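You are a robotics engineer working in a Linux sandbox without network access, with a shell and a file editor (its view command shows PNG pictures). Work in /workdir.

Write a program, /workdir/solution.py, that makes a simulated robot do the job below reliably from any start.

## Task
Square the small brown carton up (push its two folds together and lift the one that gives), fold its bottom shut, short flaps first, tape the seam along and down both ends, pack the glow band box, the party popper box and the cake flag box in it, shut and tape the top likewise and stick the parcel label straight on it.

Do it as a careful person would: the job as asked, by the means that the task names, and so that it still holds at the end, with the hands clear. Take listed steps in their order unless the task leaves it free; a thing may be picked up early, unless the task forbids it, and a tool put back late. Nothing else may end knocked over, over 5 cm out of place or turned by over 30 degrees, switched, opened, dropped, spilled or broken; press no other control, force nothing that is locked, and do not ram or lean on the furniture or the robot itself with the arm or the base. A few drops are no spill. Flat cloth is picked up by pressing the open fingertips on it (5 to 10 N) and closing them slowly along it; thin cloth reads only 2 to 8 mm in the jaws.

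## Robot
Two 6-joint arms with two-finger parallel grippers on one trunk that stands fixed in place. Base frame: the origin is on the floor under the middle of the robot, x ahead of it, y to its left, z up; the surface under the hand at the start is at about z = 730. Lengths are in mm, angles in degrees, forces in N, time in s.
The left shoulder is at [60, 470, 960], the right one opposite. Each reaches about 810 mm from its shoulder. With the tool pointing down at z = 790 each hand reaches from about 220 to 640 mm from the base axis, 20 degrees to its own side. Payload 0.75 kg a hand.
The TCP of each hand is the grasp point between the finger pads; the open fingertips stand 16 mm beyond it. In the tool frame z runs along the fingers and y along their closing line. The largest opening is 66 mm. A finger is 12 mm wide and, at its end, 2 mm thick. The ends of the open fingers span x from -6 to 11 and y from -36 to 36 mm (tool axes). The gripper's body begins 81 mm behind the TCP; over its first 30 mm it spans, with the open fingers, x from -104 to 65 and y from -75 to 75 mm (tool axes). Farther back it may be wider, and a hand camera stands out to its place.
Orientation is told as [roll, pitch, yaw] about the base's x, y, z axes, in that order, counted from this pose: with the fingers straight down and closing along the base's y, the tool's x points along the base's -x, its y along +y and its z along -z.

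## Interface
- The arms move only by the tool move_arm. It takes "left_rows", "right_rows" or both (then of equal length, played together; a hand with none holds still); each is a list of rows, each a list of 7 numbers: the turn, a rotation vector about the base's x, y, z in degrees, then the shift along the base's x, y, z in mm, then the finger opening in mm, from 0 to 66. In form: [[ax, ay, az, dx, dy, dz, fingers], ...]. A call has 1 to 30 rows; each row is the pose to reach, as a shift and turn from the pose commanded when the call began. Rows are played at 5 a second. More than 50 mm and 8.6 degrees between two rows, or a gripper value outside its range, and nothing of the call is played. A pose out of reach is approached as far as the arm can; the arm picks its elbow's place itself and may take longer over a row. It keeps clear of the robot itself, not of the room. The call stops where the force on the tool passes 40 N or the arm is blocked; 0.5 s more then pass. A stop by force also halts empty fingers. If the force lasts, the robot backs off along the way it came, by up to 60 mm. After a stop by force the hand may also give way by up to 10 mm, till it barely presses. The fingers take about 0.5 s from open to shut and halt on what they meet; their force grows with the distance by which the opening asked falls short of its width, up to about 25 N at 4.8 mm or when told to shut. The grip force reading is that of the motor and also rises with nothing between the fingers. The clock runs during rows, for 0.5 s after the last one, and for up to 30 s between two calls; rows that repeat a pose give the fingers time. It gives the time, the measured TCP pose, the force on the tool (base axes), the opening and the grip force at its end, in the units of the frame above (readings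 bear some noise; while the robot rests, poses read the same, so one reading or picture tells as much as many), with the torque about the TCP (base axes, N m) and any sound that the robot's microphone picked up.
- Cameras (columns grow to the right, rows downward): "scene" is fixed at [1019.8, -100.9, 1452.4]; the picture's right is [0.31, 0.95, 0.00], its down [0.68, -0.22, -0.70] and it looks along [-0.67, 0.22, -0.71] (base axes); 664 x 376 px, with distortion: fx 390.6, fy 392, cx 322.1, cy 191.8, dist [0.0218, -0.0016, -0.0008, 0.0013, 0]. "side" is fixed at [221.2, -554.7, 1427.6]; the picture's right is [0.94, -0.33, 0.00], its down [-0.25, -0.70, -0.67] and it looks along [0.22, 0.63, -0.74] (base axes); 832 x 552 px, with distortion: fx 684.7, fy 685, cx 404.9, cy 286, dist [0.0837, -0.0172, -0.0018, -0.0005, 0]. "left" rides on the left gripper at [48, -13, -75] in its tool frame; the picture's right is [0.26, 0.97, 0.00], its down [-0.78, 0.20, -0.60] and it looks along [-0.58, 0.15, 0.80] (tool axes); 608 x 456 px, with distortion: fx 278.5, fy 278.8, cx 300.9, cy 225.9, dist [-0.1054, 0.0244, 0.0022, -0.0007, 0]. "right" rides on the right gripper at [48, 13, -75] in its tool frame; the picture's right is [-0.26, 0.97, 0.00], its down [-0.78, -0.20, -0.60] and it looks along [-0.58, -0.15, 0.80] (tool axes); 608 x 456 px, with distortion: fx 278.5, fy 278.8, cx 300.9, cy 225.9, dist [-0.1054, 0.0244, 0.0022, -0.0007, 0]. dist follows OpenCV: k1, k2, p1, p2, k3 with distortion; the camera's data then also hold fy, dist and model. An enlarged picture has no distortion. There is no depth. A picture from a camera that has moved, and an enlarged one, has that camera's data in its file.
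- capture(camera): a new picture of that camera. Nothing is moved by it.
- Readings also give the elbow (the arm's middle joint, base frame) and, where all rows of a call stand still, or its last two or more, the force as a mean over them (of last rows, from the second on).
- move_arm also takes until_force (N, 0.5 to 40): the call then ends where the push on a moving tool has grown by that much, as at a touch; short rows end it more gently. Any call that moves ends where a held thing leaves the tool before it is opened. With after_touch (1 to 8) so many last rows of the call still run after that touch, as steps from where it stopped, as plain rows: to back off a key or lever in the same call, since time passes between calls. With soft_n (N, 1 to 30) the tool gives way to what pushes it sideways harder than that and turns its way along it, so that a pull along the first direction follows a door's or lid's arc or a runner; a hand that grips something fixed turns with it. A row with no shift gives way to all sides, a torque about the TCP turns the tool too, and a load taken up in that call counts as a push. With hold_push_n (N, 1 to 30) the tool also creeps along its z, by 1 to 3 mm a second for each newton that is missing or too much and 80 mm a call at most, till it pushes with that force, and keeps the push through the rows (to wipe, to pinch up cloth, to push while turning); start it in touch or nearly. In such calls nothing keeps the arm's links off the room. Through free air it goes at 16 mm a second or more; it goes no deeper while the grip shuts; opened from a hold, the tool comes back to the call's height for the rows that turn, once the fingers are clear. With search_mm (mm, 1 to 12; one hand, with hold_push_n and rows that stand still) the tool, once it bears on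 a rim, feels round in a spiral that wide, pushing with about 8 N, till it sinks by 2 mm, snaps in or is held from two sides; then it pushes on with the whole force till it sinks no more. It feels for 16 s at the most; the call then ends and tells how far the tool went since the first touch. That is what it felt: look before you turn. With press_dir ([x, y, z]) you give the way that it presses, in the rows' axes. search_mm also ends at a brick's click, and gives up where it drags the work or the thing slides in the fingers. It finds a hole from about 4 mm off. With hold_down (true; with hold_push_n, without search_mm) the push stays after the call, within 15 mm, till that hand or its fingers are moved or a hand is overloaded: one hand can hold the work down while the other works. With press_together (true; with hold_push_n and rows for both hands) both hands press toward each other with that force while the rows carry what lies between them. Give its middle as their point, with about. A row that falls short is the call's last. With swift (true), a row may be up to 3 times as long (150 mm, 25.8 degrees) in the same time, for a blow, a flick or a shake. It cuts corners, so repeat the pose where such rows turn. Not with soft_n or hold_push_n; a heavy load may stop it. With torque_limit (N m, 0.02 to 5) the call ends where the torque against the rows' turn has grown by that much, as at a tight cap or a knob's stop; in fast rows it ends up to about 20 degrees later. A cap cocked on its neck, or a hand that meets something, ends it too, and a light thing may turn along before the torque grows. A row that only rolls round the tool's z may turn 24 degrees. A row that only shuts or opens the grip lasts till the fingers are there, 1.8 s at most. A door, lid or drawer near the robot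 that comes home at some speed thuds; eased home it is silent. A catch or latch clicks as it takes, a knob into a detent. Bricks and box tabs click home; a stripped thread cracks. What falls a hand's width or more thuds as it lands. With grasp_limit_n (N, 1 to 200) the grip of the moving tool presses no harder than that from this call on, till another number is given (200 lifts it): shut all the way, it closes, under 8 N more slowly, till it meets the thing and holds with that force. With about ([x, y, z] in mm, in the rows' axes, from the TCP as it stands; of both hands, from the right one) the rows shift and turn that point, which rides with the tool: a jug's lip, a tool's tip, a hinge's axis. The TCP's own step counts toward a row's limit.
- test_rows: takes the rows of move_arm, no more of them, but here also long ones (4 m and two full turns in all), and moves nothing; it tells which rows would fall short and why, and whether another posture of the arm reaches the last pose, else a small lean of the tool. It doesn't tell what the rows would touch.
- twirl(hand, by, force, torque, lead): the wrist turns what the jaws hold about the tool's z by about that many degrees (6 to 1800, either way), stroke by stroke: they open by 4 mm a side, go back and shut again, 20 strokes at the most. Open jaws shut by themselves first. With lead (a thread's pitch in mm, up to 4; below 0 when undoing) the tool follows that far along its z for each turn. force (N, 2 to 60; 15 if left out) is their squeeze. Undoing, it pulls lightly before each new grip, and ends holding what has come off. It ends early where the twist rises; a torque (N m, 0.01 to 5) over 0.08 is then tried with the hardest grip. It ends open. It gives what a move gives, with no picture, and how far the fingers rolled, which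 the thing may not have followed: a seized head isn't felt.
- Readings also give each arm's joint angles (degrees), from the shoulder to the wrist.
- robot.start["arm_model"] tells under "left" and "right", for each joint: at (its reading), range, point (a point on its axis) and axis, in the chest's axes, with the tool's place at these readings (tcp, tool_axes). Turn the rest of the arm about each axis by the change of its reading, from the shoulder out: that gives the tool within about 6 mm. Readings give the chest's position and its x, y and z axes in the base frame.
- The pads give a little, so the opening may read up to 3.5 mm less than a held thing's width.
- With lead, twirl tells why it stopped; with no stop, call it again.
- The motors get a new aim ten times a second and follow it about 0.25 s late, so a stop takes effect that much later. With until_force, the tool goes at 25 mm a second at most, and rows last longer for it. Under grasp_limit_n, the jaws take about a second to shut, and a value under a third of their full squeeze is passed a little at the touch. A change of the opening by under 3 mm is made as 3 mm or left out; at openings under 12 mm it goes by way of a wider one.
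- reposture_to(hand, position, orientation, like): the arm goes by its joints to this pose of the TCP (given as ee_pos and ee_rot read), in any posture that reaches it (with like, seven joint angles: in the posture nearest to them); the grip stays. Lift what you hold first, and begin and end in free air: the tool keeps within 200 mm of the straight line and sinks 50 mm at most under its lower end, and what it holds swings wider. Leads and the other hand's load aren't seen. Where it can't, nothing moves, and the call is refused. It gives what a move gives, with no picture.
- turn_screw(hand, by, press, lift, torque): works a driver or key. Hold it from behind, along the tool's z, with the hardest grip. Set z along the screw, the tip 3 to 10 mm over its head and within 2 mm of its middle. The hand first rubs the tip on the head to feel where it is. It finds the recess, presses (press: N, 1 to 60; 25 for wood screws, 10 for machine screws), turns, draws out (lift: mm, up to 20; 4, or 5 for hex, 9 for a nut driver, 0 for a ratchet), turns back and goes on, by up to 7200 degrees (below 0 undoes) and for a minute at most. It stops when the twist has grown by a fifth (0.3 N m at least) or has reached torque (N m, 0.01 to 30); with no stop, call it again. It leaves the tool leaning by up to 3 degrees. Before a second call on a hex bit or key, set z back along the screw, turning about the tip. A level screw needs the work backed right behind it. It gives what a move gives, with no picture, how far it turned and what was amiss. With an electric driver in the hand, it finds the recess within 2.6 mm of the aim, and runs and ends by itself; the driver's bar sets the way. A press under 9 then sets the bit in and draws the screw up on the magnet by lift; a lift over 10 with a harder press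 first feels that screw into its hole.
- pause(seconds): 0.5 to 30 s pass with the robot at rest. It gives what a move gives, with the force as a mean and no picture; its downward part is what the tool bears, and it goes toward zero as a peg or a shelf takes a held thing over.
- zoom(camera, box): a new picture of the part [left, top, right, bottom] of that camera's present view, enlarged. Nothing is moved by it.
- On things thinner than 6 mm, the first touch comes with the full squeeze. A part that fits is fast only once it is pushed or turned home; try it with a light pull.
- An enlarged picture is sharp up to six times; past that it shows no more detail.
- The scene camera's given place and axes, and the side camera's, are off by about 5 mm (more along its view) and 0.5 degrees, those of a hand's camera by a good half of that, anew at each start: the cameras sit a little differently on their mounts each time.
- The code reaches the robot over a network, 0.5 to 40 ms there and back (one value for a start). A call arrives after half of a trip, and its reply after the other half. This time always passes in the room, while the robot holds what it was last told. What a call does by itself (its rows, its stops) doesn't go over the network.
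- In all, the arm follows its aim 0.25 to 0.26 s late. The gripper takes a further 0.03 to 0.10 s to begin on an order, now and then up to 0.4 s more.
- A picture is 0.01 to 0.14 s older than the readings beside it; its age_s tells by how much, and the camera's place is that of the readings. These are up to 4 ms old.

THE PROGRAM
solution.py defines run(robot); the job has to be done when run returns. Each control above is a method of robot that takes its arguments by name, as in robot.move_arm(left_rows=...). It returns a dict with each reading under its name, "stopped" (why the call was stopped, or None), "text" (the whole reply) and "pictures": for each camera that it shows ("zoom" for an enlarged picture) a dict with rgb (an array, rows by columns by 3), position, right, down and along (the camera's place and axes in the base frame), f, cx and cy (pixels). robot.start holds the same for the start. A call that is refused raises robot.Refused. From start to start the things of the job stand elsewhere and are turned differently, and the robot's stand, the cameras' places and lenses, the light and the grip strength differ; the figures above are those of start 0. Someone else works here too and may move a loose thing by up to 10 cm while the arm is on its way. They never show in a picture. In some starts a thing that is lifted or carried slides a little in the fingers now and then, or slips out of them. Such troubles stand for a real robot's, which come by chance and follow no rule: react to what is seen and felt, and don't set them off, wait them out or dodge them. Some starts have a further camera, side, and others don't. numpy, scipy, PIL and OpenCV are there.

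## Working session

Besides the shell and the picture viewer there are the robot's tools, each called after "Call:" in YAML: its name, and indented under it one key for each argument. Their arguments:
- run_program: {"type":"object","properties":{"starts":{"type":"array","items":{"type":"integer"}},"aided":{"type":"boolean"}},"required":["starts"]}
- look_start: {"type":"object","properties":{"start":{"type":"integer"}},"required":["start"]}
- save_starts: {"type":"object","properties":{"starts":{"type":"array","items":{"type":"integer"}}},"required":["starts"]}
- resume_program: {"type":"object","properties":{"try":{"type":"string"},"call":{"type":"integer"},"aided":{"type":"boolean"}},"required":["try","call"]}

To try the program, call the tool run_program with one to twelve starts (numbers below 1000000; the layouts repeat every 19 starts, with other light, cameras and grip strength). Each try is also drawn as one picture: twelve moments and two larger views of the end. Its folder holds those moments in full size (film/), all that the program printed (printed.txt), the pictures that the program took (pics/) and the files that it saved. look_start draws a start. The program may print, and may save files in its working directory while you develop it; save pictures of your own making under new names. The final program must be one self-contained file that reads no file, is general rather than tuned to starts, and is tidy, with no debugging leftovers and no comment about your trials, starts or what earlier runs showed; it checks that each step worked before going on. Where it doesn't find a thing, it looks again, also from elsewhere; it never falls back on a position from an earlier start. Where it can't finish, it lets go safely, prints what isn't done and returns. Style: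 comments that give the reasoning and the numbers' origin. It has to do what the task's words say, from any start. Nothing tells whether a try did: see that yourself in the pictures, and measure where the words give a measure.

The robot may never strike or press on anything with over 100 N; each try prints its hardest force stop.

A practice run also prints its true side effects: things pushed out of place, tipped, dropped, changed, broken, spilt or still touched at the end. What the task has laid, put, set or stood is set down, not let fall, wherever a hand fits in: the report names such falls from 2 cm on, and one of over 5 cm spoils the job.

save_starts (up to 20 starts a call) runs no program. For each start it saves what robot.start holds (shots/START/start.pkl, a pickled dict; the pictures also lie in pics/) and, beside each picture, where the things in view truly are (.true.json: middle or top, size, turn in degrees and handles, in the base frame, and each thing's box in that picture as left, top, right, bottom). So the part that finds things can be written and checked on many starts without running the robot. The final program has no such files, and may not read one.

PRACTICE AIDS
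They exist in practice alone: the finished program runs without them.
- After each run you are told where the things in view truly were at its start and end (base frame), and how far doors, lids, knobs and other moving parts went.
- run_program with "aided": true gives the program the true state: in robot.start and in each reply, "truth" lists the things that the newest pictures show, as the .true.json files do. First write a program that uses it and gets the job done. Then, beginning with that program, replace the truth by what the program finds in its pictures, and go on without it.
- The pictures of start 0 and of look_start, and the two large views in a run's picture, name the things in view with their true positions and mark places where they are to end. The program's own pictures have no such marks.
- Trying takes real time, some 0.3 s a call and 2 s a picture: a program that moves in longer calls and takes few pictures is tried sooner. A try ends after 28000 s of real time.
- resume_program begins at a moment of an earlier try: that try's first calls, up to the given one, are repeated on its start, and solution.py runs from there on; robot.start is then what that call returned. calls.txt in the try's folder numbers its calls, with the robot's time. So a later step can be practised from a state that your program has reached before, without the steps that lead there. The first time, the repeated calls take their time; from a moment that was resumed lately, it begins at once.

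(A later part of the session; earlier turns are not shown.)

View /workdir/w/m1.png

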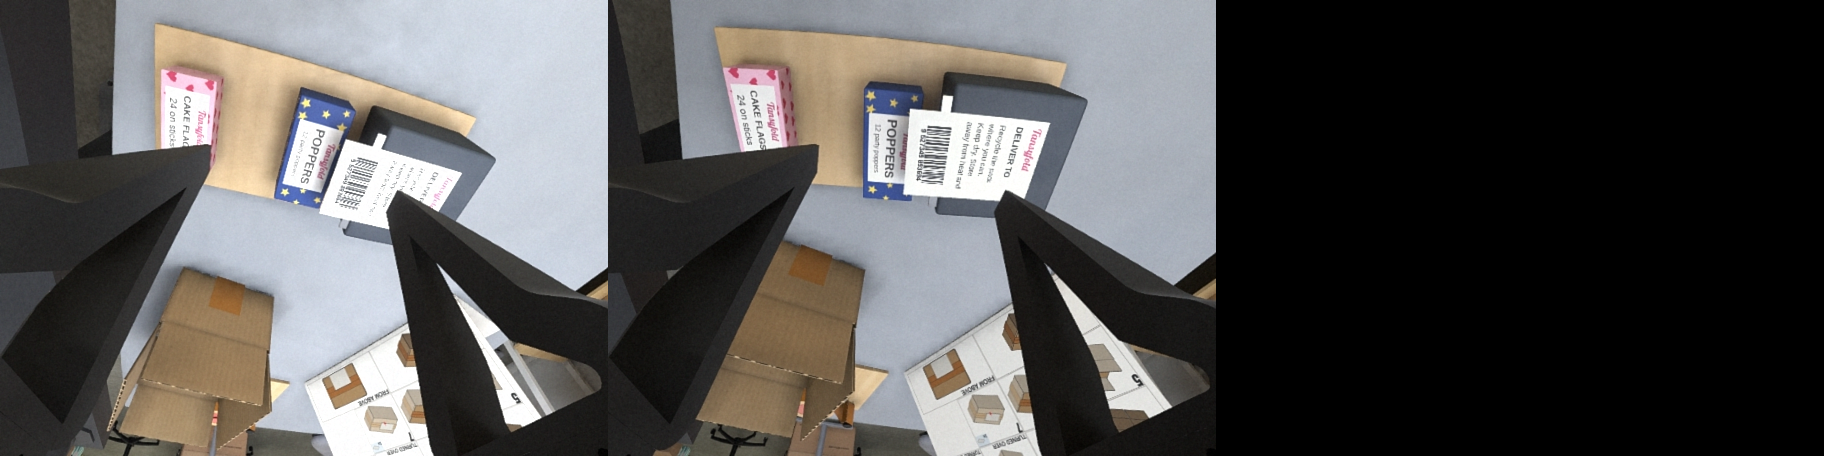

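```bash
cd /workdir; wc -l w/core.py w/room.py w/eye.py w/find.py w/job.py w/dev2.py; cat w/mk2.sh; cat w/core.py
```

```text
   335 w/core.py
   268 w/room.py
   190 w/eye.py
   402 w/find.py
   978 w/job.py
   184 w/dev2.py
  2357 total
#!/bin/sh
# w/mk2.sh 'python line' : dev build
cd /workdir; cat w/core.py w/room.py w/eye.py $(ls w/find.py 2>/dev/null) w/job.py w/dev2.py > solution.py; echo "$1" >> solution.py; python3 -c "import ast;ast.parse(open('solution.py').read())"
import contextlib
import copy
import functools
import itertools
import re
import numpy as np, cv2
from scipy.spatial.transform import Rotation
from scipy.optimize import least_squares
from scipy import sparse
from scipy.spatial.distance import cdist
from scipy.sparse.csgraph import connected_components

HANDS = ('left', 'right')
SIDE = {'left': 1, 'right': -1}
OTHER = {'left': 'right', 'right': 'left'}
X, Y, Z = np.eye(3)
DOWN = np.diag([-1., 1, -1])
TABLE = 730.


class Trouble(Exception):
    """A step did not work."""


class Stopped(Trouble):
    """The robot ended a move early."""


class Dropped(Trouble):
    """What a hand carried has left it."""


def turn(vector):
    return Rotation.from_rotvec(np.asarray(vector, float), degrees=True).as_matrix()


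def rotvec(R):
    return Rotation.from_matrix(R).as_rotvec(degrees=True)


def Rx(a):
    c, s = cos(a), sin(a)
    return np.array([[1, 0, 0], [0, c, -s], [0, s, c]])


def Ry(a):
    c, s = cos(a), sin(a)
    return np.array([[c, 0, s], [0, 1, 0], [-s, 0, c]])


def Rz(a):
    c, s = cos(a), sin(a)
    return np.array([[c, -s, 0], [s, c, 0], [0, 0, 1]])


def cos(a):
    return np.cos(np.radians(a))


def sin(a):
    return np.sin(np.radians(a))


def atan2(y, x):
    return np.degrees(np.arctan2(y, x))


def wrap(a, period=360.):
    return (a + period / 2) % period - period / 2


def norm(v):
    return float(np.linalg.norm(v))


def unit(v):
    return np.asarray(v, float) / norm(v)


def vec(*values):
    return np.array(values, float)


def heading(az):
    return vec(cos(az), sin(az), 0)


def lean(az, tilt, roll=0.):
    return Rz(az) @ Ry(-tilt) @ DOWN @ Rz(roll)


def tip(place, R, at=(0, 0, 16)):
    """The TCP pose that brings the point `at` of the tool to a place."""
    return place - R @ vec(*at), R


def tool(z, y):
    z = unit(z)
    y = unit(y - z * (z @ y))
    return np.column_stack([np.cross(y, z), y, z])


SIGN = {'left': -1, 'right': 1}
LIMITS = np.array([[-175, 175], [-104, 70], [2, 178], [-175, 175], [-105, 126], [-175, 175]], float)
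STIFFNESS = np.array([3.6, 7., 5.5, 1.3, 2., .25])
UPPER, KINK, FORE, HAND = np.hypot(60, 300), atan2(60, 300), 300., 199.7


# How far the trunk truly stands from where it is read, as calibration finds it.
STAND = np.zeros(3)


def shoulder(h):
    return vec(60, -470 * SIGN[h], 960) + STAND


def links(h, q):
    s = SIGN[h]
    upper = Rz(s * q[0]) @ Ry(q[1])
    fore = upper @ Ry(q[2])
    elbow = shoulder(h) + upper @ vec(60, 0, 300)
    wrist = elbow + FORE * fore[:, 2]
    R = fore @ Rz(s * q[3]) @ Ry(q[4]) @ Rz(s * q[5])
    return elbow, wrist, wrist + HAND * R[:, 2], R


def forward(h, q):
    return links(h, q)[2:]


def inverse(h, p, R, near=None):
    s = SIGN[h]
    w = p - HAND * R[:, 2] - shoulder(h)
    c = (w @ w - UPPER ** 2 - FORE ** 2) / (2 * UPPER * FORE)
    if abs(c) > 1:
        return None
    bend, waist = np.degrees(np.arccos(c)), atan2(w[1], w[0])
    rise = atan2(np.hypot(w[0], w[1]), w[2]) - atan2(FORE * sin(bend), UPPER + FORE * c)
    M = (Rz(waist) @ Ry(rise + bend)).T @ R
    q = vec(s * waist, rise - KINK, bend + KINK, s * atan2(M[1, 2], M[0, 2]),
            np.degrees(np.arccos(np.clip(M[2, 2], -1, 1))), s * atan2(M[2, 1], -M[2, 0]))
    if near is None:
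        return q
    return min((near + wrap(o - near) for o in (q, flip(q))), key=lambda o: np.abs(o - near).sum())


def flip(q):
    """The same tool pose with the wrist bent the other way."""
    return wrap(q * vec(1, 1, 1, 1, -1, 1) + vec(0, 0, 0, 180, 0, 180))


def solve(h, p, R, flipped=False):
    q = inverse(h, p, R)
    return flip(q) if flipped and q is not None else q


def wrench(force, at=(0, 0, 0)):
    return np.r_[force, np.cross(at, force) / 1000]


def give(h, q, push):
    if not np.any(push):
        return np.zeros(6)
    p, R = forward(h, q)
    moved = [forward(h, q + step) for step in np.eye(6) * .01]
    levers = np.array([np.r_[(p1 - p) / 1000, np.radians(rotvec(R1 @ R.T))] for p1, R1 in moved]) / np.radians(.01)
    return levers @ push / STIFFNESS


def margin(q):
    return -180. if q is None else float(min((q - LIMITS[:, 0]).min(), (LIMITS[:, 1] - q).min()))


class Arms:
    def __init__(self, robot):
        self.robot, self.last, STAND[:] = robot, robot.start, 0
        self.offset = {h: np.zeros(6) for h in HANDS}
        self.friction = {h: np.ones(6) for h in HANDS}
        self.sag = {h: np.zeros(6) for h in HANDS}
        self.grip = {h: self.last[h + '_width'] for h in HANDS}
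        self.load = dict.fromkeys(HANDS)
        self.aim, self.push, self.sent, self.sense, self.trim, self.unsure = {}, {}, {}, {}, {}, {}
        self.heard = []
        for h in HANDS:
            self.adopt(h)

    def call(self, name, **arguments):
        try:
            self.last = getattr(self.robot, name)(**arguments)
        except self.robot.Refused as refusal:
            raise Trouble(f'the robot refused a move: {refusal}')
        self.heard += ' '.join(re.findall(r'heard: (.*)', self.last['text'])).replace(',', ' ').split()
        short = re.search(r'\w+ hand out of reach.*', self.last['text'])
        return self.last['stopped'] or short and short.group()

    def reading(self, h):
        coarse = np.delete(np.array(self.last[h + '_joint angles'], float), 2)
        R = Rotation.from_euler('xyz', self.last[h + '_ee_rot'], degrees=True).as_matrix() @ DOWN
        fine = inverse(h, self.last[h + '_ee_pos'] + STAND, R, coarse)
        return coarse if fine is None or np.abs(fine - coarse).max() > .5 else fine

    def joints(self, h):
        return self.reading(h) + self.offset[h]

    def pose(self, h):
        return forward(h, self.joints(h))

    def goal(self, h):
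        return forward(h, self.aim[h])

    def error(self, h):
        return self.pose(h)[0] - self.goal(h)[0]

    def width(self, h):
        return self.last[h + '_width']

    def adopt(self, h):
        self.aim[h], self.sent[h], self.unsure[h] = self.joints(h), self.reading(h), True
        self.sense[h], self.trim[h], self.push[h] = np.zeros(6), np.zeros(6), np.zeros(6)

    def correct(self, h, offset):
        self.aim[h], self.offset[h] = self.aim[h] + offset - self.offset[h], offset

    def lag(self, h, q, sense):
        out = np.hypot(*(links(h, q)[1] - shoulder(h))[:2])
        middle = vec(0, .11 + .0023 * out, .385, 0, .075, 0) + self.sag[h]
        band = vec(.205, .62 + .00077 * out, .505, .3, .295, .3) * self.friction[h]
        return middle - sense * band + self.trim[h]

    def gauge(self):
        home, lags, model = dict(self.aim), [], []
        for side in (1, -1):
            self.play([{h: (home[h] + side * t, self.grip[h], np.zeros(6)) for h in HANDS}
                       for t in (-1, -.5, 0, .5, 1, 1.3, 1.5, 1.5)])
            lags.append({h: self.reading(h) - self.sent[h] for h in HANDS})
            model.append({h: self.lag(h, self.aim[h], side) for h in HANDS})
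        for h in HANDS:
            self.friction[h] *= np.clip((lags[1][h] - lags[0][h]) / (model[1][h] - model[0][h]), .4, 2)
            self.sag[h] += np.clip((lags[0][h] + lags[1][h] - model[0][h] - model[1][h]) / 2, -.4, .4)

    def jump(self, h, q):
        sense, self.trim[h] = np.clip(self.sense[h] + (q - self.aim[h]) / .05, -1, 1), np.zeros(6)
        sent = q - self.offset[h] - self.lag(h, q, sense)
        p, R = forward(h, sent)
        stopped = self.call('reposture_to', hand=h, position=(p - STAND).tolist(), like=np.insert(sent, 2, 0).tolist(),
                            orientation=Rotation.from_matrix(R @ DOWN).as_euler('xyz', degrees=True).tolist())
        self.aim[h], self.sent[h], self.sense[h], self.unsure[h] = q, sent, sense, False
        if stopped or np.abs(self.joints(h) - q).max() > 6:
            self.adopt(h)
            raise Stopped(f'the {h} arm did not take its posture')

    def plan(self, way, step, twist):
        hands = [h for h in HANDS if any(h in stop for stop in way)]
        now = {h: (*self.goal(h), self.grip[h], self.push[h]) for h in hands}
        q, rows = dict(self.aim), []
        for stop in way:
            to = {h: [a if b is None else b for a, b in zip(now[h], (*stop.get(h, ()), *[None] * 4))] for h in hands}
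            for h in hands:
                to[h][3] = to[h][3] if len(to[h][3]) == 6 else wrench(to[h][3])
            spin = {h: rotvec(to[h][1] @ now[h][1].T) for h in hands}
            count = int(max(max(norm(to[h][0] - now[h][0]) / step, norm(spin[h]) / twist,
                                norm(to[h][3] - now[h][3]) / 4) for h in hands) - 1e-6) + 1
            for t in np.arange(1, count + 1) / count:
                for h in hands:
                    p = now[h][0] + t * (to[h][0] - now[h][0])
                    q[h] = inverse(h, p, turn(t * spin[h]) @ now[h][1], q[h])
                    if q[h] is None or margin(q[h] - self.offset[h]) < 1:
                        raise Trouble(f'the {h} arm does not reach {np.round(p)}')
                rows.append({h: (q[h], *(now[h][k] + t * (to[h][k] - now[h][k]) for k in (2, 3))) for h in hands})
            now = to
        return rows

    def play(self, rows, **options):
        hands = list(rows[0])
        sent, sense, steps = dict(self.sent), dict(self.sense), []
        wish = {h: self.aim[h] + give(h, self.aim[h], self.push[h]) for h in hands}
        for row in rows:
            before = dict(sent)
            for h, (q, _, push) in row.items():
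                q = q + give(h, q, push)
                sense[h] = np.clip(sense[h] + (q - wish[h]) / .05, -1, 1)
                wish[h], sent[h] = q, q - self.offset[h] - self.lag(h, q, sense[h])
            ends = [(forward(h, before[h]), forward(h, sent[h])) for h in hands]
            parts = int(max(max(norm(b[0] - a[0]) / 48, norm(rotvec(b[1] @ a[1].T)) / 8.3) for a, b in ends)) + 1
            for t in np.arange(1, parts + 1) / parts:
                steps.append({h: (before[h] + t * (sent[h] - before[h]), sense[h], *row[h]) for h in hands})
        held = {h: (self.sent[h], self.sense[h], self.aim[h], self.grip[h], self.push[h]) for h in HANDS}
        for _ in range(len(steps) // 30 + 6):
            batch, arguments = steps[:30], {}
            for h in batch[0]:
                p0, R0 = forward(h, self.sent[h])
                poses = [(*forward(h, s[h][0]), s[h][3]) for s in batch]
                arguments[h + '_rows'] = [np.r_[rotvec(R @ R0.T), p - p0, np.clip(g, 0, 66)].tolist() for p, R, g in poses]
            stopped = self.call('move_arm', **arguments, **options)
            if stopped:
                for h in HANDS:
                    self.adopt(h)
                if 'left the tool' not in stopped:
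                    raise Stopped(stopped)
                for h in HANDS:
                    if self.load[h] is not None and self.width(h) < 8:
                        self.load[h] = None
                        raise Dropped(stopped)
                row = re.search(r'row (\d+)', stopped)
                steps = [{**held, **s} for s in steps[min(int(row.group(1)) if row else 1, len(steps)) - 1:]]
                continue
            for h in batch[0]:
                self.sent[h], self.sense[h], self.aim[h], self.grip[h], self.push[h] = batch[-1][h]
            steps = steps[30:]
            if not steps:
                return
        raise Stopped('the move was ended again and again')

    def move(self, way, step=40., twist=7., **options):
        self.play(self.plan(way, step, twist), **options)

    def go(self, h, p=None, R=None, g=None, push=None, **options):
        self.move([{h: (p, R, g, push)}], **options)

    def shift(self, h, by, **options):
        self.go(h, self.goal(h)[0] + by, **options)

    def settle(self, *hands, within=.7, tries=2):
        for _ in range(tries):
            back, there = {}, {}
            for h in hands:
                if within < norm(self.error(h)) < 8:
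                    miss = self.aim[h] - self.joints(h)
                    side = np.where(self.sense[h] < 0, -1., 1.)
                    again = (miss * side < -.03) | (np.abs(self.sense[h]) < 1)
                    self.trim[h] = self.trim[h] - np.clip(miss, -.6, .6)
                    back[h] = (self.aim[h] - .4 * side * again, self.grip[h], self.push[h])
                    there[h] = (self.aim[h], self.grip[h], self.push[h])
            if back:
                self.play([back, back, there])
```

```bash
cd /workdir; cat w/room.py
```

```text
# ---------------------------------------------------------------- shapes

class Block:
    """A box: its middle, axes and size."""

    def __init__(self, centre, R, size):
        self.centre, self.R, self.half = vec(*centre), R, vec(*size) / 2

    @property
    def yaw(self):
        return atan2(self.R[1, 0], self.R[0, 0])

    def at(self, point):
        return self.centre + self.R @ vec(*point)

    def part(self, centre, size):
        return Block(self.at(centre), self.R, size)

    def moved(self, shift, R):
        thing = copy.copy(self)
        thing.centre, thing.R = self.centre + shift, R @ self.R
        return thing

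    def blocks(self):
        return [self]


class Feeder(Block):
    """The label feeder; its x runs from the label's free edge into it."""

    def __init__(self, centre, R):
        super().__init__(centre, R, (118, 120, 75))

    def label(self):
        return self.part((-26, 0, 37.7), (114, 76, .2))

    def blocks(self):
        return [self, self.label()]


class Gun(Block):
    """The tape gun; its x runs from the handle to the nose and its z along the roll's axis."""

    ROLL, ROLLER, WEIGHT = (38, 8.5, 0), (141.5, -50.5, 0), (35, -5, 0)

    def __init__(self, centre, R):
        super().__init__(centre, R, (307, 125, 58))

    def blocks(self):
        return [self.part((69, 0, 0), (170, 125, 58)), self.part((-88, -17, 0), (132, 22, 32))]

    def balls(self):
        parts = lattice(range(-140, -20, 20), [-17], [0], 15) + lattice([141.5], [-50.5], (-17, 0, 17), 13)
        parts += [(38 + 36 * cos(a), 8.5 + 36 * sin(a), z, 18) for a in range(0, 360, 30) for z in (-10, 10)]
        parts += lattice([131], [-28], (-17, 0, 17), 10) + [(110, -40, -20, 12), (80, -35, -20, 12)]
        return moved(np.array(parts, float), self.centre, self.R)


class HeldGun(Gun):
    """The gun between the pads. Its weight swings it about the closing line till its tail meets the gripper."""

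    STOP = 48.5

    @classmethod
    def hanging(cls, angle, pry=0., along=63., across=8.):
        """The gun in the tool's axes: swung by an angle, pried against the pads, and slid between them."""
        R = Ry(-angle) @ Rx(180) @ Rz(pry)
        return cls(R @ vec(along, 16.5, across), R)

    @property
    def hang(self):
        return atan2(self.R[2, 0], self.R[0, 0])


class Carton:
    """The carton as twelve plates. Its long walls run along u, which points left; v points away from the robot.

    shear is the angle between its walls (2 when flat), upper holds the angles of the left, far, right and near
    flap of the end that is up (or that faces the robot while it lies), and lower is that of the other end's flaps."""

    def __init__(self, place, az, lying=False, shear=90., upper=(0, 0, 0, 0), lower=0., taped=False):
        self.place, self.az, self.lying = vec(*place[:2]), az, lying
        self.shear, self.upper, self.lower, self.taped = shear, vec(*upper), lower, taped
        self.u, self.v = heading(az), heading(az - 90)
        self.c = vec(*self.place, TABLE + (3.5 + 75 * sin(shear) if lying else 52 if lower else 126))

    def but(self, **changes):
        names = 'place', 'az', 'lying', 'shear', 'upper', 'lower', 'taped'
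        return Carton(**{**{name: getattr(self, name) for name in names}, **changes})

    @property
    def centre(self):
        return self.c

    def moved(self, shift, R):
        return self.but(place=self.place + shift[:2], az=self.az + rotvec(R)[2])

    def blocks(self):
        """Inside it measures 220 x 150 x 101; the card is 3.5 thick and the flaps are 76 long."""
        R, x, y = Rz(self.az - 90) @ Ry(-90 * self.lying), 75 * sin(self.shear), 75 * cos(self.shear)
        corners = np.array([(-x, 110 + y, 0), (x, 110 - y, 0), (x, -110 - y, 0), (-x, y - 110, 0)]) @ R.T
        up, plates = R[:, 2], []
        for k, (a, b) in enumerate(zip(corners, np.roll(corners, -1, 0))):
            along, length, hinge = unit(b - a), norm(b - a), (46.2, 50.3)[k % 2]
            out = np.cross(up, along)
            middle = self.c + (a + b) / 2 + 1.75 * out
            plates.append(Block(middle, np.column_stack([along, out, up]), (length, 3.5, 101)))
            for end, angle in ((up, self.upper[k]), (-up, self.lower)):
                reach = cos(angle) * end - sin(angle) * out
                axes = np.column_stack([along, np.cross(reach, along), reach])
                plates.append(Block(middle + hinge * end + 38 * reach, axes, (length - 4, 3.5, 76)))
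        return plates


def lattice(xs, ys, zs, radius):
    return [(x, y, z, radius) for x in xs for y in ys for z in zs]


# The gripper's body as balls in the tool's axes: rail, both cameras with their brackets, wrist.
BODY = np.array(lattice((-13, 13), np.linspace(-61, 61, 7), [-84], 16) + lattice((-66, -88), (-7, 7), (-101, -119), 16)
                + lattice([60], (-10, 10), [-95], 12) + [(38, 0, -95, 14), (-40, 0, -115, 14)]
                + lattice([0], [0], (-120, -150, -180, -200), 36), float)
FINGER = np.array([ball for z, wide, thick in ((12, 3, 3), (0, 6, 4), (-15, 9, 6), (-32, 12, 9), (-52, 16, 10))
                   for ball in lattice((1 - wide, 1 + wide), [thick], [z], thick)], float)


def moved(balls, p, R):
    return np.c_[p + balls[:, :3] @ R.T, balls[:, 3]]


def arm_balls(h, q, opening=None, load=None):
    """An arm as balls (x, y, z, radius); without an opening the fingers are left out."""
    elbow, wrist, p, R = links(h, q)
    hand = [BODY] + [(FINGER + vec(0, opening / 2, 0, 0)) * vec(1, s, 1, 1) for s in (-1, 1) if opening is not None]
    hand = np.vstack(hand if load is None else hand + [load])
    return np.vstack([moved(hand, p, R), np.c_[np.linspace(elbow, wrist, 9), np.full(9, 38)]])


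def gaps(balls, blocks):
    """For each block its distance from the nearest ball."""
    balls = balls.reshape(-1, 4)
    beyond = np.array([np.abs((balls[:, :3] - b.centre) @ b.R) - b.half for b in blocks])
    return (np.linalg.norm(np.maximum(beyond, 0), axis=2) + np.minimum(beyond.max(2), 0) - balls[:, 3]).min(1)


def apart(a, b):
    return float((cdist(a[:, :3], b[:, :3]) - a[:, 3:] - b[:, 3]).min())


def comfort(h, q):
    """The room left in the joints, in mm or thereabouts. With the wrist over 585 from the shoulder, the
    elbow's friction alone reads as a force of 40 N and stops the arm."""
    return -200. if q is None else min(3 * (margin(q) - 5), 585 - norm(links(h, q)[1] - shoulder(h)), 2 * (abs(q[4]) - 8))


class Traveller(Arms):
    """Arms that find their way between the things of the room."""

    # A high posture on the arm's own side, where the wrist can bend over.
    HUB = vec(20, 0, 115, 0, 30, 0)

    def __init__(self, robot):
        super().__init__(robot)
        self.room = {'table': [Block((500, 0, TABLE - 50), np.eye(3), (1000, 2000, 100))],
                     'stand': [Block((28, 0, 800), np.eye(3), (300, 1240, 66))],
                     'back of the bench': [Block((800, 0, 860), np.eye(3), (300, 600, 280))]}

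    def blocks(self, *without):
        return [block for name, blocks in self.room.items() if name not in without for block in blocks]

    def balls(self, h, q):
        return arm_balls(h, q, self.grip[h] if self.load[h] is not None else 66, self.load[h])

    def ease(self, way, flipped=(), without=('table', 'carton'), blocks=None, fingers=True):
        """The least room that the stops of a way leave, toward things, each other and the joints' limits."""
        least, blocks = 99., self.blocks(*without) if blocks is None else blocks
        for stop in way:
            bodies = []
            for h, (p, R, opening, *_) in stop.items():
                q = solve(h, p, R, h in flipped)
                least = min(least, comfort(h, q))
                if q is not None:
                    bodies.append(arm_balls(h, q, opening if fingers else None))
            if bodies:
                least = min(least, gaps(np.vstack(bodies), blocks).min(), apart(*bodies) if len(bodies) > 1 else 99)
        return least

    def route(self, h, goal, other, pace):
        """Joint postures from here to the goal that keep 20 mm off all things, or as far off as the ends do."""
        start, blocks = self.aim[h], self.blocks()
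        ends = [self.balls(h, q) for q in (start, goal)]
        wanted = np.minimum(gaps(np.array(ends), blocks), 20) - 1.5
        wanted_other = min(20, *(apart(end, other) for end in ends)) - 1.5

        def raised(q, by):
            p, R = forward(h, q)
            return inverse(h, p + by, R, q)

        def detours():
            yield []
            hub = np.r_[self.HUB[:3], (start[3:] + goal[3:]) / 2]
            for by in (50 * Z, 110 * Z, 110 * Z - 60 * SIGN[h] * Y, 180 * Z - 60 * SIGN[h] * Y):
                first, last = raised(start, by), raised(goal, by)
                yield from ([first], [last], [first, last], [first, hub, last])
            chance = np.random.default_rng(0)
            for _ in range(150):
                yield [q + chance.normal(0, 1, 6) * vec(12, 12, 15, 15, 8, 20) for q in (start, (start + goal) / 2, goal)]

        for stations in detours():
            if all(margin(q) > 5 and q[4] * goal[4] > 0 and comfort(h, q) > 0 for q in stations):
                path = [start]
                for q in stations + [goal]:
                    path += list(np.linspace(path[-1], q, int(np.abs(q - path[-1]).max() / pace) + 2)[1:])
                fine = np.array([self.balls(h, (a + b) / 2) for a, b in zip(path, path[1:])] + [self.balls(h, q) for q in path])
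                if (gaps(fine, blocks) > wanted).all() and apart(fine.reshape(-1, 4), other) > wanted_other:
        return None

    def travel(self, goals, openings=None):
        """Bring one arm or both to joint postures."""
        bent = [h for h in goals if goals[h][4] * self.aim[h][4] < 0]
        if bent:
            hubs = {h: np.r_[self.HUB[:3], goals[h][3], 30 * np.sign(self.aim[h][4]), goals[h][5]] for h in bent}
            self.travel(hubs)
            for h in bent:
                self.jump(h, hubs[h] * vec(1, 1, 1, 1, -1, 1))
        for tries_left in (2, 1, 0):
            try:
                self.play(self.journey(goals, {**self.grip, **(openings or {})}))
                break
            except Stopped:
                if not tries_left:
                    raise
        for h, q in goals.items():
            if self.unsure[h] or norm(self.error(h)) > 12:
                self.jump(h, q)

    def journey(self, goals, openings):
        pace = 7 if all(self.load[h] is None for h in goals) else 5
        for order in itertools.permutations(goals):
            at, paths = dict(self.aim), {}
            for h in order:
                paths[h] = self.route(h, goals[h], self.balls(OTHER[h], at[OTHER[h]]), pace)
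                at[h] = goals[h]
            if all(path is not None for path in paths.values()):
                break
        else:
            raise Trouble('there is no free way for the arms')
        for h in goals:
            self.trim[h] = np.zeros(6)
        lengths = [len(paths[h]) for h in order]
        for delay in (0, lengths[0] // 2, lengths[0]):
            rows = [{h: paths[h][np.clip(k - delay * n, 0, lengths[n] - 1)] for n, h in enumerate(order)}
                    for k in range(1, max(lengths[0], lengths[-1] + delay) + 1)]
            if len(order) == 1 or all(apart(*(self.balls(h, q) for h, q in row.items())) > 20 for row in rows):
                break
        return [{h: (q, openings[h] if 2 * k >= len(rows) else self.grip[h], np.zeros(6)) for h, q in row.items()}
                for k, row in enumerate(rows, 1)]

    def approach(self, stop, flipped=()):
        """Travel to a stop of a way."""
        goals = {h: solve(h, *stop[h][:2], h in flipped) for h in stop}
        for h, q in goals.items():
            if q is None or margin(q - self.offset[h]) < 2:
                raise Trouble(f'the {h} arm does not reach {np.round(stop[h][0])}')
        self.travel(goals, {h: stop[h][2] for h in stop})
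```

```bash
cd /workdir; sed -n 1,420p w/job.py
```

```text
# ---------------------------------------------------------------- looking

TOUR = [(-11, -25, 115, 22, 78, -130), (-12, -13, 135, 91, 60, -125), (-13, -9, 126, 76, 57, -33),
        (30, 10, 110, 35, 55, -45), (32, 23, 64, 12, 81, -111), (5, 5, 100, 0, 72, 0), (48, 0, 95, -12, 62, -20),
        (74, -8, 100, -33, 72, -4), (68, -15, 130, -89, 41, 41), (47, 24, 59, -10, 83, 91),
        (75, -12, 119, -42, 83, 116), (43, 39, 64, -22, 106, 98), (40, 15, 100, -5, 50, 60)]


class Watcher(Traveller):
    """Arms that look at things with their hand cameras."""

    def __init__(self, robot):
        super().__init__(robot)
        self.rig, self.things, self.carton, self.maybe = None, {}, None, []

    def picture(self, h):
        view = View(h, self.robot.capture(camera=h)['pictures'][h], {k: self.reading(k) for k in HANDS})
        return self.without_other_arm(self.rig.place(view)) if self.rig else view

    def without_other_arm(self, view):
        h = OTHER[view.name]
        q = view.readings[h] + self.offset[h]
        view.hide(arm_balls(h, q, self.width(h)))
        view.hide(np.c_[np.linspace(shoulder(h), links(h, q)[0], 9), np.full(9, 45)])
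        return view

    def calibrate(self):
        self.room['unseen'] = [Block((500, 0, TABLE + 50), np.eye(3), (1000, 2000, 100))]
        views, self.rig, STAND[:] = [], None, 0
        for q in TOUR:
            self.travel(dict.fromkeys(HANDS, vec(*q)), dict.fromkeys(HANDS, 66))
            views += [self.picture(h) for h in HANDS]
        self.rig = Rig(views[:2])
        if min(self.rig.fit(views).values()) < 300:
            raise Trouble('the hand cameras could not be calibrated')
        for h in HANDS:
            self.correct(h, self.rig.error[h][:6])
        self.travel(dict.fromkeys(HANDS, vec(30, 10, 100, 20, 55, -45)))
        self.gauge()
        views = [self.without_other_arm(view) for view in views]
        STAND[2] = -height_error(views)
        for view in views:
            view.p = view.p + STAND
        for more in itertools.chain([[]], self.survey()):
            views += more
            things = find_things(views)
            missing = [name for name in COLOURS if name not in things and name not in BOARDS]
            if not missing:
                break
        else:
            raise Trouble('not found: ' + ', '.join(missing))
        for name, thing in things.items():
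            self.note(name, thing)
        self.room['other things'] = strangers(views, things)
        del self.room['unseen']

    def note(self, name, thing):
        self.things[name] = thing
        self.room[name] = thing.blocks()
        if name == 'carton':
            self.carton = thing

    def station(self, h, target, distance, bearing, slope):
        """A pose whose camera sees the target clear of the fingers, from that bearing and that far off the
        vertical. What is out of reach is looked at from nearer to the robot."""
        for nearer in range(0, 200, 20):
            for turned in (0, 15, -15, 30, -30):
                offset = distance * (sin(slope) * heading(bearing + turned) + cos(slope) * Z) - nearer * unit(vec(1, 0, .3))
                bearing_, slope_ = atan2(offset[1], offset[0]), np.degrees(np.arccos(offset[2] / norm(offset)))
                R = lean(bearing_ + 180, slope_ - 21) if slope > 30 else \
                    turn(np.cross(Z, unit(offset)) * 57.3 - np.cross(Z, heading(bearing + turned)) * 21) @ lean(bearing + turned + 180, 0)
                stop = (target + offset - R @ self.rig.mount[h][0], R, 66)
                q = solve(h, *stop[:2])
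                if comfort(h, q) > 12 and q[4] > 15 and self.ease([{h: stop}], without=()) > 25:
                    return stop
        raise Trouble(f'the {h} hand finds no place to look from')

    def watch(self, stations):
        self.approach(stations)
        self.play([{h: (self.aim[h], 66, np.zeros(6)) for h in stations}])
        return [self.picture(h) for h in stations]

    def survey(self):
        """Pictures of the whole table, from ever new places."""
        for x, y, slope in ((400, 340, 21), (320, 200, 25), (500, 250, 35), (400, 340, 40)):
            yield self.watch({h: self.station(h, vec(x, SIDE[h] * y, TABLE), 440, 180 - SIDE[h] * 40, slope) for h in self.idle()})

    def idle(self):
        return [h for h in HANDS if self.load[h] is None]

    def see_carton(self, hands=None, steep=False, **expected):
        guess, views = self.carton.but(**expected), []
        self.note('carton', guess)
        target = vec(*guess.place, guess.c[2] + 10)
        for bearing, slope in [(20, 31)] * steep + [(25, 48), (-25, 48), (0, 35)]:
            views += self.watch({h: self.station(h, target, 420, 90 * SIDE[h] + bearing, slope) for h in hands or self.idle()})
            carton = fit_carton(views, guess) if len(views) > 1 else None
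            if carton:
                break
        carton = carton or best_of('carton', views, filter(None, (fit_carton(views, other) for other in self.maybe)))
        if not carton:
            raise Trouble('the carton is not to be seen as it should be')
        self.note('carton', carton)
        self.maybe = []
        return views

    def see(self, name, h, bearing):
        guess, boards = self.things[name], [self.things[board] for board in BOARDS if board in self.things]
        views = []
        for distance, turned, slope in ((300, 0, 21), (380, 40, 30), (380, -40, 30)):
            views += self.watch({h: self.station(h, guess.centre, distance, bearing + turned, slope)})
            thing = fit_thing(name, views, guess, boards)
            if thing:
                self.note(name, thing)
                return thing
        for more in self.survey() if len(self.idle()) == 2 and not self.push[OTHER[h]].any() else ():
            views += more
            thing = search(views, name, ON_TABLE, boards)
            if thing:
                self.note(name, thing)
                break
        raise Trouble(f'the {name} is not where it was')

    def still_there(self, name, *hands):
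        return stays(name, [self.picture(h) for h in hands], self.things[name])

    def arrive(self, stop, flipped=(), name='carton'):
        before = self.things[name]
        self.approach(stop, flipped)
        if not self.still_there(name, *(HANDS if name == 'carton' else stop)):
            if name == 'carton':
                self.see_carton()
            else:
                self.see(name, *stop, 90)
            if norm(self.things[name].centre - before.centre) > 8:
                raise Trouble(f'someone has moved the {name}')
            self.approach(stop, flipped)


# ---------------------------------------------------------------- the job

# Where the carton stands for folding, taping and packing: both hands reach all round it there.
SPOT = vec(350, 0, 0)


def drag_stop(carton, height):
    """Open fingertips of both hands over the flat carton, which is 9 and 13 mm high there."""
    c = vec(*carton.place, TABLE + height)
    return {'left': (*tip(c + 135 * carton.u + 9 * Z, lean(carton.az + 180, 0)), 50),
            'right': (*tip(c - 115 * carton.u + 13 * Z, lean(carton.az, 0)), 50)}


class Squaring:
    """The hands' poses while the carton is pushed open from its present shear and slides to the right."""

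    CORNER = (-5, 0, 16)

    def __init__(self, carton, slide):
        self.carton, self.slide, self.felt = carton, slide, {h: np.zeros(3) for h in HANDS}

    def fold(self, shear):
        """The left fold, which stays on the table."""
        carton = self.carton
        gone = np.diff(np.interp([carton.shear, shear], [15, 75], [0, self.slide]))[0]
        return vec(*carton.place, TABLE) + (110 + 75 * cos(carton.shear) - gone) * carton.u

    def notch(self, shear):
        return self.fold(shear) - (220 + 150 * cos(shear)) * self.carton.u + 150 * sin(shear) * Z

    def left(self, shear, gap=-2., up=1., force=0., down=0.):
        u, tilt = self.carton.u, np.interp(shear, [45, 100], [20, 60])
        place = self.fold(shear) + (gap + 3.5 * sin(shear)) * u + (12 * sin(tilt) + up) * Z + self.felt['left']
        push = -force * cos(min(shear, 45)) * u - down * Z
        return {'left': (*tip(place, lean(self.carton.az + 180, tilt), self.CORNER), 50, push)}

    def right(self, shear, gap=-2., up=1., force=0., slant=None):
        u, slant = self.carton.u, min(shear, 45) if slant is None else slant
        place = self.notch(shear) - gap * u + up * Z + self.felt['right']
        return {'right': (*tip(place, lean(self.carton.az, 22), self.CORNER), 50, force * (cos(slant) * u - sin(slant) * Z))}

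    def top(self, shear, force=0., up=0.):
        """The left fingertips flat on the upper wall."""
        place = self.notch(shear) + 180 * self.carton.u + (5 + up + self.felt['left'][2]) * Z
        return {'left': (*tip(place, lean(self.carton.az + 180, 10), (2, 0, 16)), 50, -force * Z)}

    def both(self, shear, gap=-2., up=1., force=0.):
        return {**self.left(shear, gap, up, force), **self.right(shear, gap, up, force)}

    def result(self):
        return self.carton.but(place=self.fold(90) - 110 * self.carton.u, shear=90.)


def clamp_stop(c, az, rolled, hold, gap, force=0., up=0.):
    """Flat fingertips against both ends of the carton, which has been rolled away from the robot by that angle."""
    M, stop = Rz(az - 90) @ Ry(rolled), {}
    for h, s in SIDE.items():
        place = c + M @ vec(hold[0], s * (113.7 + gap), hold[1]) + up * Z
        stop[h] = (*tip(place, M @ Ry(-45) @ lean(-90 * s, 80), (-4, 0, 16)), 50, -s * force * heading(az))
    return stop


def flap_hand(h, az, tilt, folded, far=False):
    """A hand that leans in over an end of the carton, turned with a long flap: the way out across that flap,
    the tool's axes, and the side of the finger that is outside."""
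    out = heading(az - 90) * (1 if far else -1)
    R = turn(np.cross(out, Z) * folded) @ lean(az + 90 + 90 * SIDE[h], tilt)
    return out, R, np.sign(R[:, 1] @ out)


def hold_stop(carton, up=0., force=0., tilt=20.):
    """The left hand's open fingertips on both long flaps, one on each side of the seam."""
    return {'left': (*tip(carton.c + 80 * carton.u + (52 + up) * Z, lean(carton.az + 180, tilt), (7, 0, 16)), 66, -force * Z)}


def gun_grasp(gun, raised=0.):
    """The upright tool on the gun's handle, which has been raised by that angle about the gun's nose."""
    nose = gun.centre + gun.R @ vec(150, -18, -29)
    return nose + gun.R @ Ry(raised) @ vec(-206, 0, 24), gun.R @ DOWN @ Rz(180)


def reachable_gun(gun):
    """The gun, turned about its grip by as little as keeps the last joint off its stop during the lift.
    Jaws that close askew by that much turn the gun with them."""
    for twist in (0, 3, -3, 6, -6, 9, -9, 12, -12):
        grip = gun_grasp(gun)[0]
        turned = Gun(grip + Rz(twist) @ (gun.centre - grip), Rz(twist) @ gun.R)
        way = [solve('right', *gun_grasp(turned, raised)) for raised in (0, 40, 70)]
        if min(margin(q) for q in way) > 5.5 and way[0][5] * way[-1][5] > 0:
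            return turned
    raise Trouble('the tape gun is out of reach')


def gun_stop(held, roller, az, slope, force=(0, 0, 0)):
    """The tool pose that puts the gun's roller at a place, bound for az, with the handle raised by slope."""
    ahead = heading(az)
    x, y = -cos(slope) * ahead - sin(slope) * Z, cos(slope) * Z - sin(slope) * ahead
    R = np.column_stack([x, y, np.cross(x, y)]) @ held.R.T
    p = roller - R @ held.at(Gun.ROLLER)
    return {'right': (p, R, 0, wrench(vec(*force), roller - p) + wrench(3.5 * Z, R @ held.at(Gun.WEIGHT)))}


def label_stop(edge, az, grasp, along=0., up=0., opening=34, pitch=25., back=0.):
    """The left fingertips by the label's free edge; the label runs toward az. grasp holds the hand's heading
    from that direction and its roll. The pads pitch about the label's cross axis only, as its edge can't twist."""
    R = turn(heading(az + 90) * pitch) @ lean(az + grasp[0], 90, grasp[1])
    return {'left': (*tip(edge + along * heading(az) + up * Z - back * heading(az + grasp[0]), R), opening)}


def dab_stop(place, up, force=0.):
    return {'right': (*tip(place + up * Z, lean(90, 20), (7, 0, 16)), 0, -force * Z)}


class Packer(Watcher):
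    PEEL = ((15, 6), (15, 16), (12, 35), (5, 60), (-10, 90), (-20, 120))
    LAY = ((27, 90), (27, 60), (27, 45), (22, 35), (17, 22), (15, 10), (14, 4))
    # For each box: the hand, its place in the carton (along u and v), the tool's tilt toward the robot and
    # toward the hand's own side, and how far its middle lies ahead of the TCP.
    PACKING = {'glow band box': ('right', 0, 44, 20, 10, 0), 'party popper box': ('left', 53, -23, -10, 4, -28),
               'cake flag box': ('left', -60, -23, -10, 20, 30)}

    def __init__(self, robot):
        super().__init__(robot)
        self.gun_home = self.held_gun = self.pinch = None
        self.gun_astray, self.put_back, self.again = False, {}, 0

    def steps(self):
        return [('looking round', self.calibrate), ('squaring the carton', self.square),
                ('standing it bottom up', self.stand_up),
                ('folding the short bottom flaps', self.fold_short), ('shutting the bottom', self.shut),
                ('taping the bottom', self.tape_half), ('turning it round', self.turn_round),
                ('taping the rest of the bottom', self.tape_half), ('turning it over', self.turn_over),
                ('spreading the top flaps', self.spread),
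                *((f'packing the {name}', lambda name=name: self.pack(name)) for name in BOXES),
                ('folding the short top flaps', self.fold_short), ('shutting the top', self.shut),
                ('taping the top', self.tape_half), ('turning it round', self.turn_round),
                ('taping the rest of the top', self.tape_half),
                ('taking the label', self.take_label), ('sticking it on', self.stick_label)]

    def attempt(self, name, step):
        for self.again in range(4):
            try:
                if self.again:
                    self.let_go(keep=self.pinch is not None)
                    if self.carton:
                        self.see_carton()
                step()
                return True
            except Exception as trouble:
                print(f'Trouble with {name}: {trouble}')
        return False

    def let_go(self, keep=False):
        for h in HANDS[::-1]:
            (p, R), empty = self.goal(h), self.load[h] is None
            eased = {h: (p, R, min(66, self.width(h) + 12) if empty else None, 0 * Z)}
            for back in (60, 30, 0) * int(p[2] < TABLE + 300):
                with contextlib.suppress(Trouble):
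                    self.move([eased] * 3 + [{h: (p - back * R[:, 2] + up * Z,)} for up in (10, 70)], step=12,
                              **{'grasp_limit_n': 200} if empty else {})
                    break
            if self.load[h] is not None and not keep:
                self.put_back[h]()

    # ------------------------------------------------------------ squaring

    def squaring_room(self, plan):
        carton, done = plan.carton, plan.result()
        way = [plan.both(carton.shear, 7)] + [plan.both(a) for a in (20, 45, 60, 75, 90) if a > carton.shear]
        way += [plan.left(90, 12, 8), plan.left(90, 20, 40), plan.top(135)]
        rim = moved(np.array(lattice((-127, 0, 127), (-185, -90, 90, 185), [0], 0), float), vec(*carton.place, TABLE + 4), Rz(carton.az - 90))
        rim = np.vstack([rim, rim + vec(0, 0, 60, 0)])
        sheet = gaps(rim, self.blocks('table', 'carton')).min() if carton.shear < 15 else 99
        return min(self.ease(way), sheet, self.ease([clamp_stop(done.c, done.az, 0, (-12, 35), 15)], HANDS) + 4)

    def best_squaring(self, cartons):
        def merit(plan):
            far = norm(plan.carton.place - self.carton.place) + abs(plan.carton.az - self.carton.az)
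            askew = norm(plan.result().place - (370, -10)) + 3 * abs(plan.carton.az - 88) + plan.slide
            return min(self.squaring_room(plan), 20) - far / 100 - askew / 25
        return max((Squaring(carton, slide) for carton in cartons for slide in (100, 120, 140)), key=merit)

    def drag(self, goal):
        start = self.carton
        between = [start.but(place=start.place + k * (goal.place - start.place), az=start.az + k * (goal.az - start.az))
                   for k in (.25, .5, .75, 1)]
        self.approach(drag_stop(start, 40))
        if not self.still_there('carton', *HANDS):
            return self.see_carton()
        self.move([drag_stop(start, 12), drag_stop(start, -6)], step=10)
        pressed = {h: self.error(h) for h in HANDS}
        self.move([drag_stop(carton, -6) for carton in between], step=10)
        behind = {h: (self.error(h) - pressed[h]) * (X + Y) for h in HANDS}
        self.move([{h: (self.goal(h)[0] - behind[h],) for h in HANDS}, drag_stop(goal, 4), drag_stop(goal, 50)], step=12)
        self.see_carton(place=goal.place, az=goal.az)

    def square(self):
        self.see_carton()
        for height in (3.1, 2.2, 3.8, 1.4):
            if self.carton.shear < 15:
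                goal = self.best_squaring(self.carton.but(place=(x, y), az=az) for x in range(324, 461, 32)
                                          for y in range(-20, 61, 20) for az in range(60, 121, 12))
                for size in (1, .5):
                    near = itertools.product((0, -16 * size, 16 * size), (0, -10 * size, 10 * size), (0, -6 * size, 6 * size))
                    goal = self.best_squaring(goal.carton.but(place=goal.carton.place + (x, y), az=goal.carton.az + az)
                                              for x, y, az in near)
                for _ in range(3):
                    if self.squaring_room(self.best_squaring([self.carton])) > min(12, self.squaring_room(goal) - 3):
                        break
                    self.drag(goal.carton)
            self.push_open(self.best_squaring([self.carton]), height)
            if self.carton.shear > 78:
                return
        raise Trouble('the carton does not stay open')

    def pinch_folds(self, plan, height):
        u, deep = plan.carton.u, dict.fromkeys(HANDS, .5)
        self.move([plan.both(2, 7, 14)], step=8)
        for _ in range(4):
            self.move([{**plan.left(2, 7, -deep['left']), **plan.right(2, 7, -deep['right'] - .7)}], step=8)
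            table = {h: self.error(h)[2] - deep[h] for h in HANDS}
            if min(self.error(h)[2] for h in HANDS) > 2.6:
                break
            deep = {h: max(deep[h], 3.3 - table[h]) for h in HANDS}
        plan.felt = {h: table[h] * Z + (9 + self.error('left') @ u) * u for h in HANDS}
        asked = height - 1.5
        for _ in range(5):
            self.move([{**plan.left(2, up=-1, down=4), **plan.right(2, gap, asked)} for gap in (10, -5)], step=3)
            plan.felt['right'] += (3 + self.error('right') @ u) * u
            self.move([{**plan.left(2, -2, -1, 9, 6), **plan.right(2, -2, asked, 15)}], step=3)
            miss = asked + self.error('right')[2] - height
            if abs(miss) < 1.2:
                break
            asked -= np.clip(.7 * miss, -1.5, 1.5)
        self.move([{**plan.left(a, -2, -1, force, 6), **plan.right(a, -2, asked, 20)} for a, force in ((4, 12), (10, 14))], step=4)

    def push_open(self, plan, height):
        start, u = plan.carton.shear, plan.carton.u
        if self.squaring_room(plan) < -3:
            raise Trouble('there is no room to square the carton')
        self.approach(plan.both(start, 7, 40))
        if not self.still_there('carton', *HANDS):
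            return self.see_carton()
        if start < 15:
            self.pinch_folds(plan, height)
        else:
            self.move([plan.both(start, 12, 4), plan.both(start, 7), plan.both(start, force=3), plan.both(start, force=8)], step=4)
        at = max(start, 10)
        for angles in ((15, 20), (25, 30, 35, 40, 45), (50, 55, 60, 65, 70), (75, 80, 85, 90)):
            if at < 50 and (self.error('right') - self.error('left')) @ u > 7:
                self.move([plan.both(at, 4, 10), plan.both(at, 7, 60)], step=15)
                return self.see_carton()
            way = [plan.both(a, force=np.interp(a, [15, 45, 75], [20, 12, 8])) for a in angles if a > at]
            if way:
                self.move(way, step=4 if angles[0] < 20 else 8)
                at = angles[-1]
        self.move([plan.right(95, 0, force=10, slant=60), plan.right(104, 2, force=19, slant=88)], step=8)
        self.move([plan.left(90, 12, 8), plan.left(90, 54, 175), plan.top(104, up=20)], step=20)
        self.move([plan.top(104, 8), {**plan.top(112, 14), **plan.right(112, 2, force=6, slant=90)},
                   {**plan.top(116, 14), **plan.right(112, 10, 20)}], step=5)
        self.move([{**plan.top(125, 12), **plan.right(100, 30, 50)}] + [plan.top(135, 10)] * 8, step=6)
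        self.move([plan.top(a, force) for a, force in ((130, 7), (120, 6), (110, 5), (100, 3), (92, 1))] + [plan.top(88, up=60)], step=8)
        self.see_carton(place=plan.result().place, shear=88.)

    # ------------------------------------------------------------ turning the carton

    def roll(self, goal, hold, height):
        """Lift the carton between flat fingertips and roll it a quarter turn away from the robot."""
        start = self.carton

        def at(k, z, gap=0., force=16. + 2 * self.again, up=0.):
            place = start.place + k * (goal.place - start.place)
            return clamp_stop(vec(*place, z), start.az + k * (goal.az - start.az), 90 * k, hold, gap - slack, force, up)

        low, end, slack = start.c[2], goal.c[2], 0.
        self.arrive(at(0, low, 25, 0, 60), flipped=HANDS)
        self.maybe = [start, goal]
        self.move([at(0, low, 15, 0)])
        self.settle(*HANDS)
```

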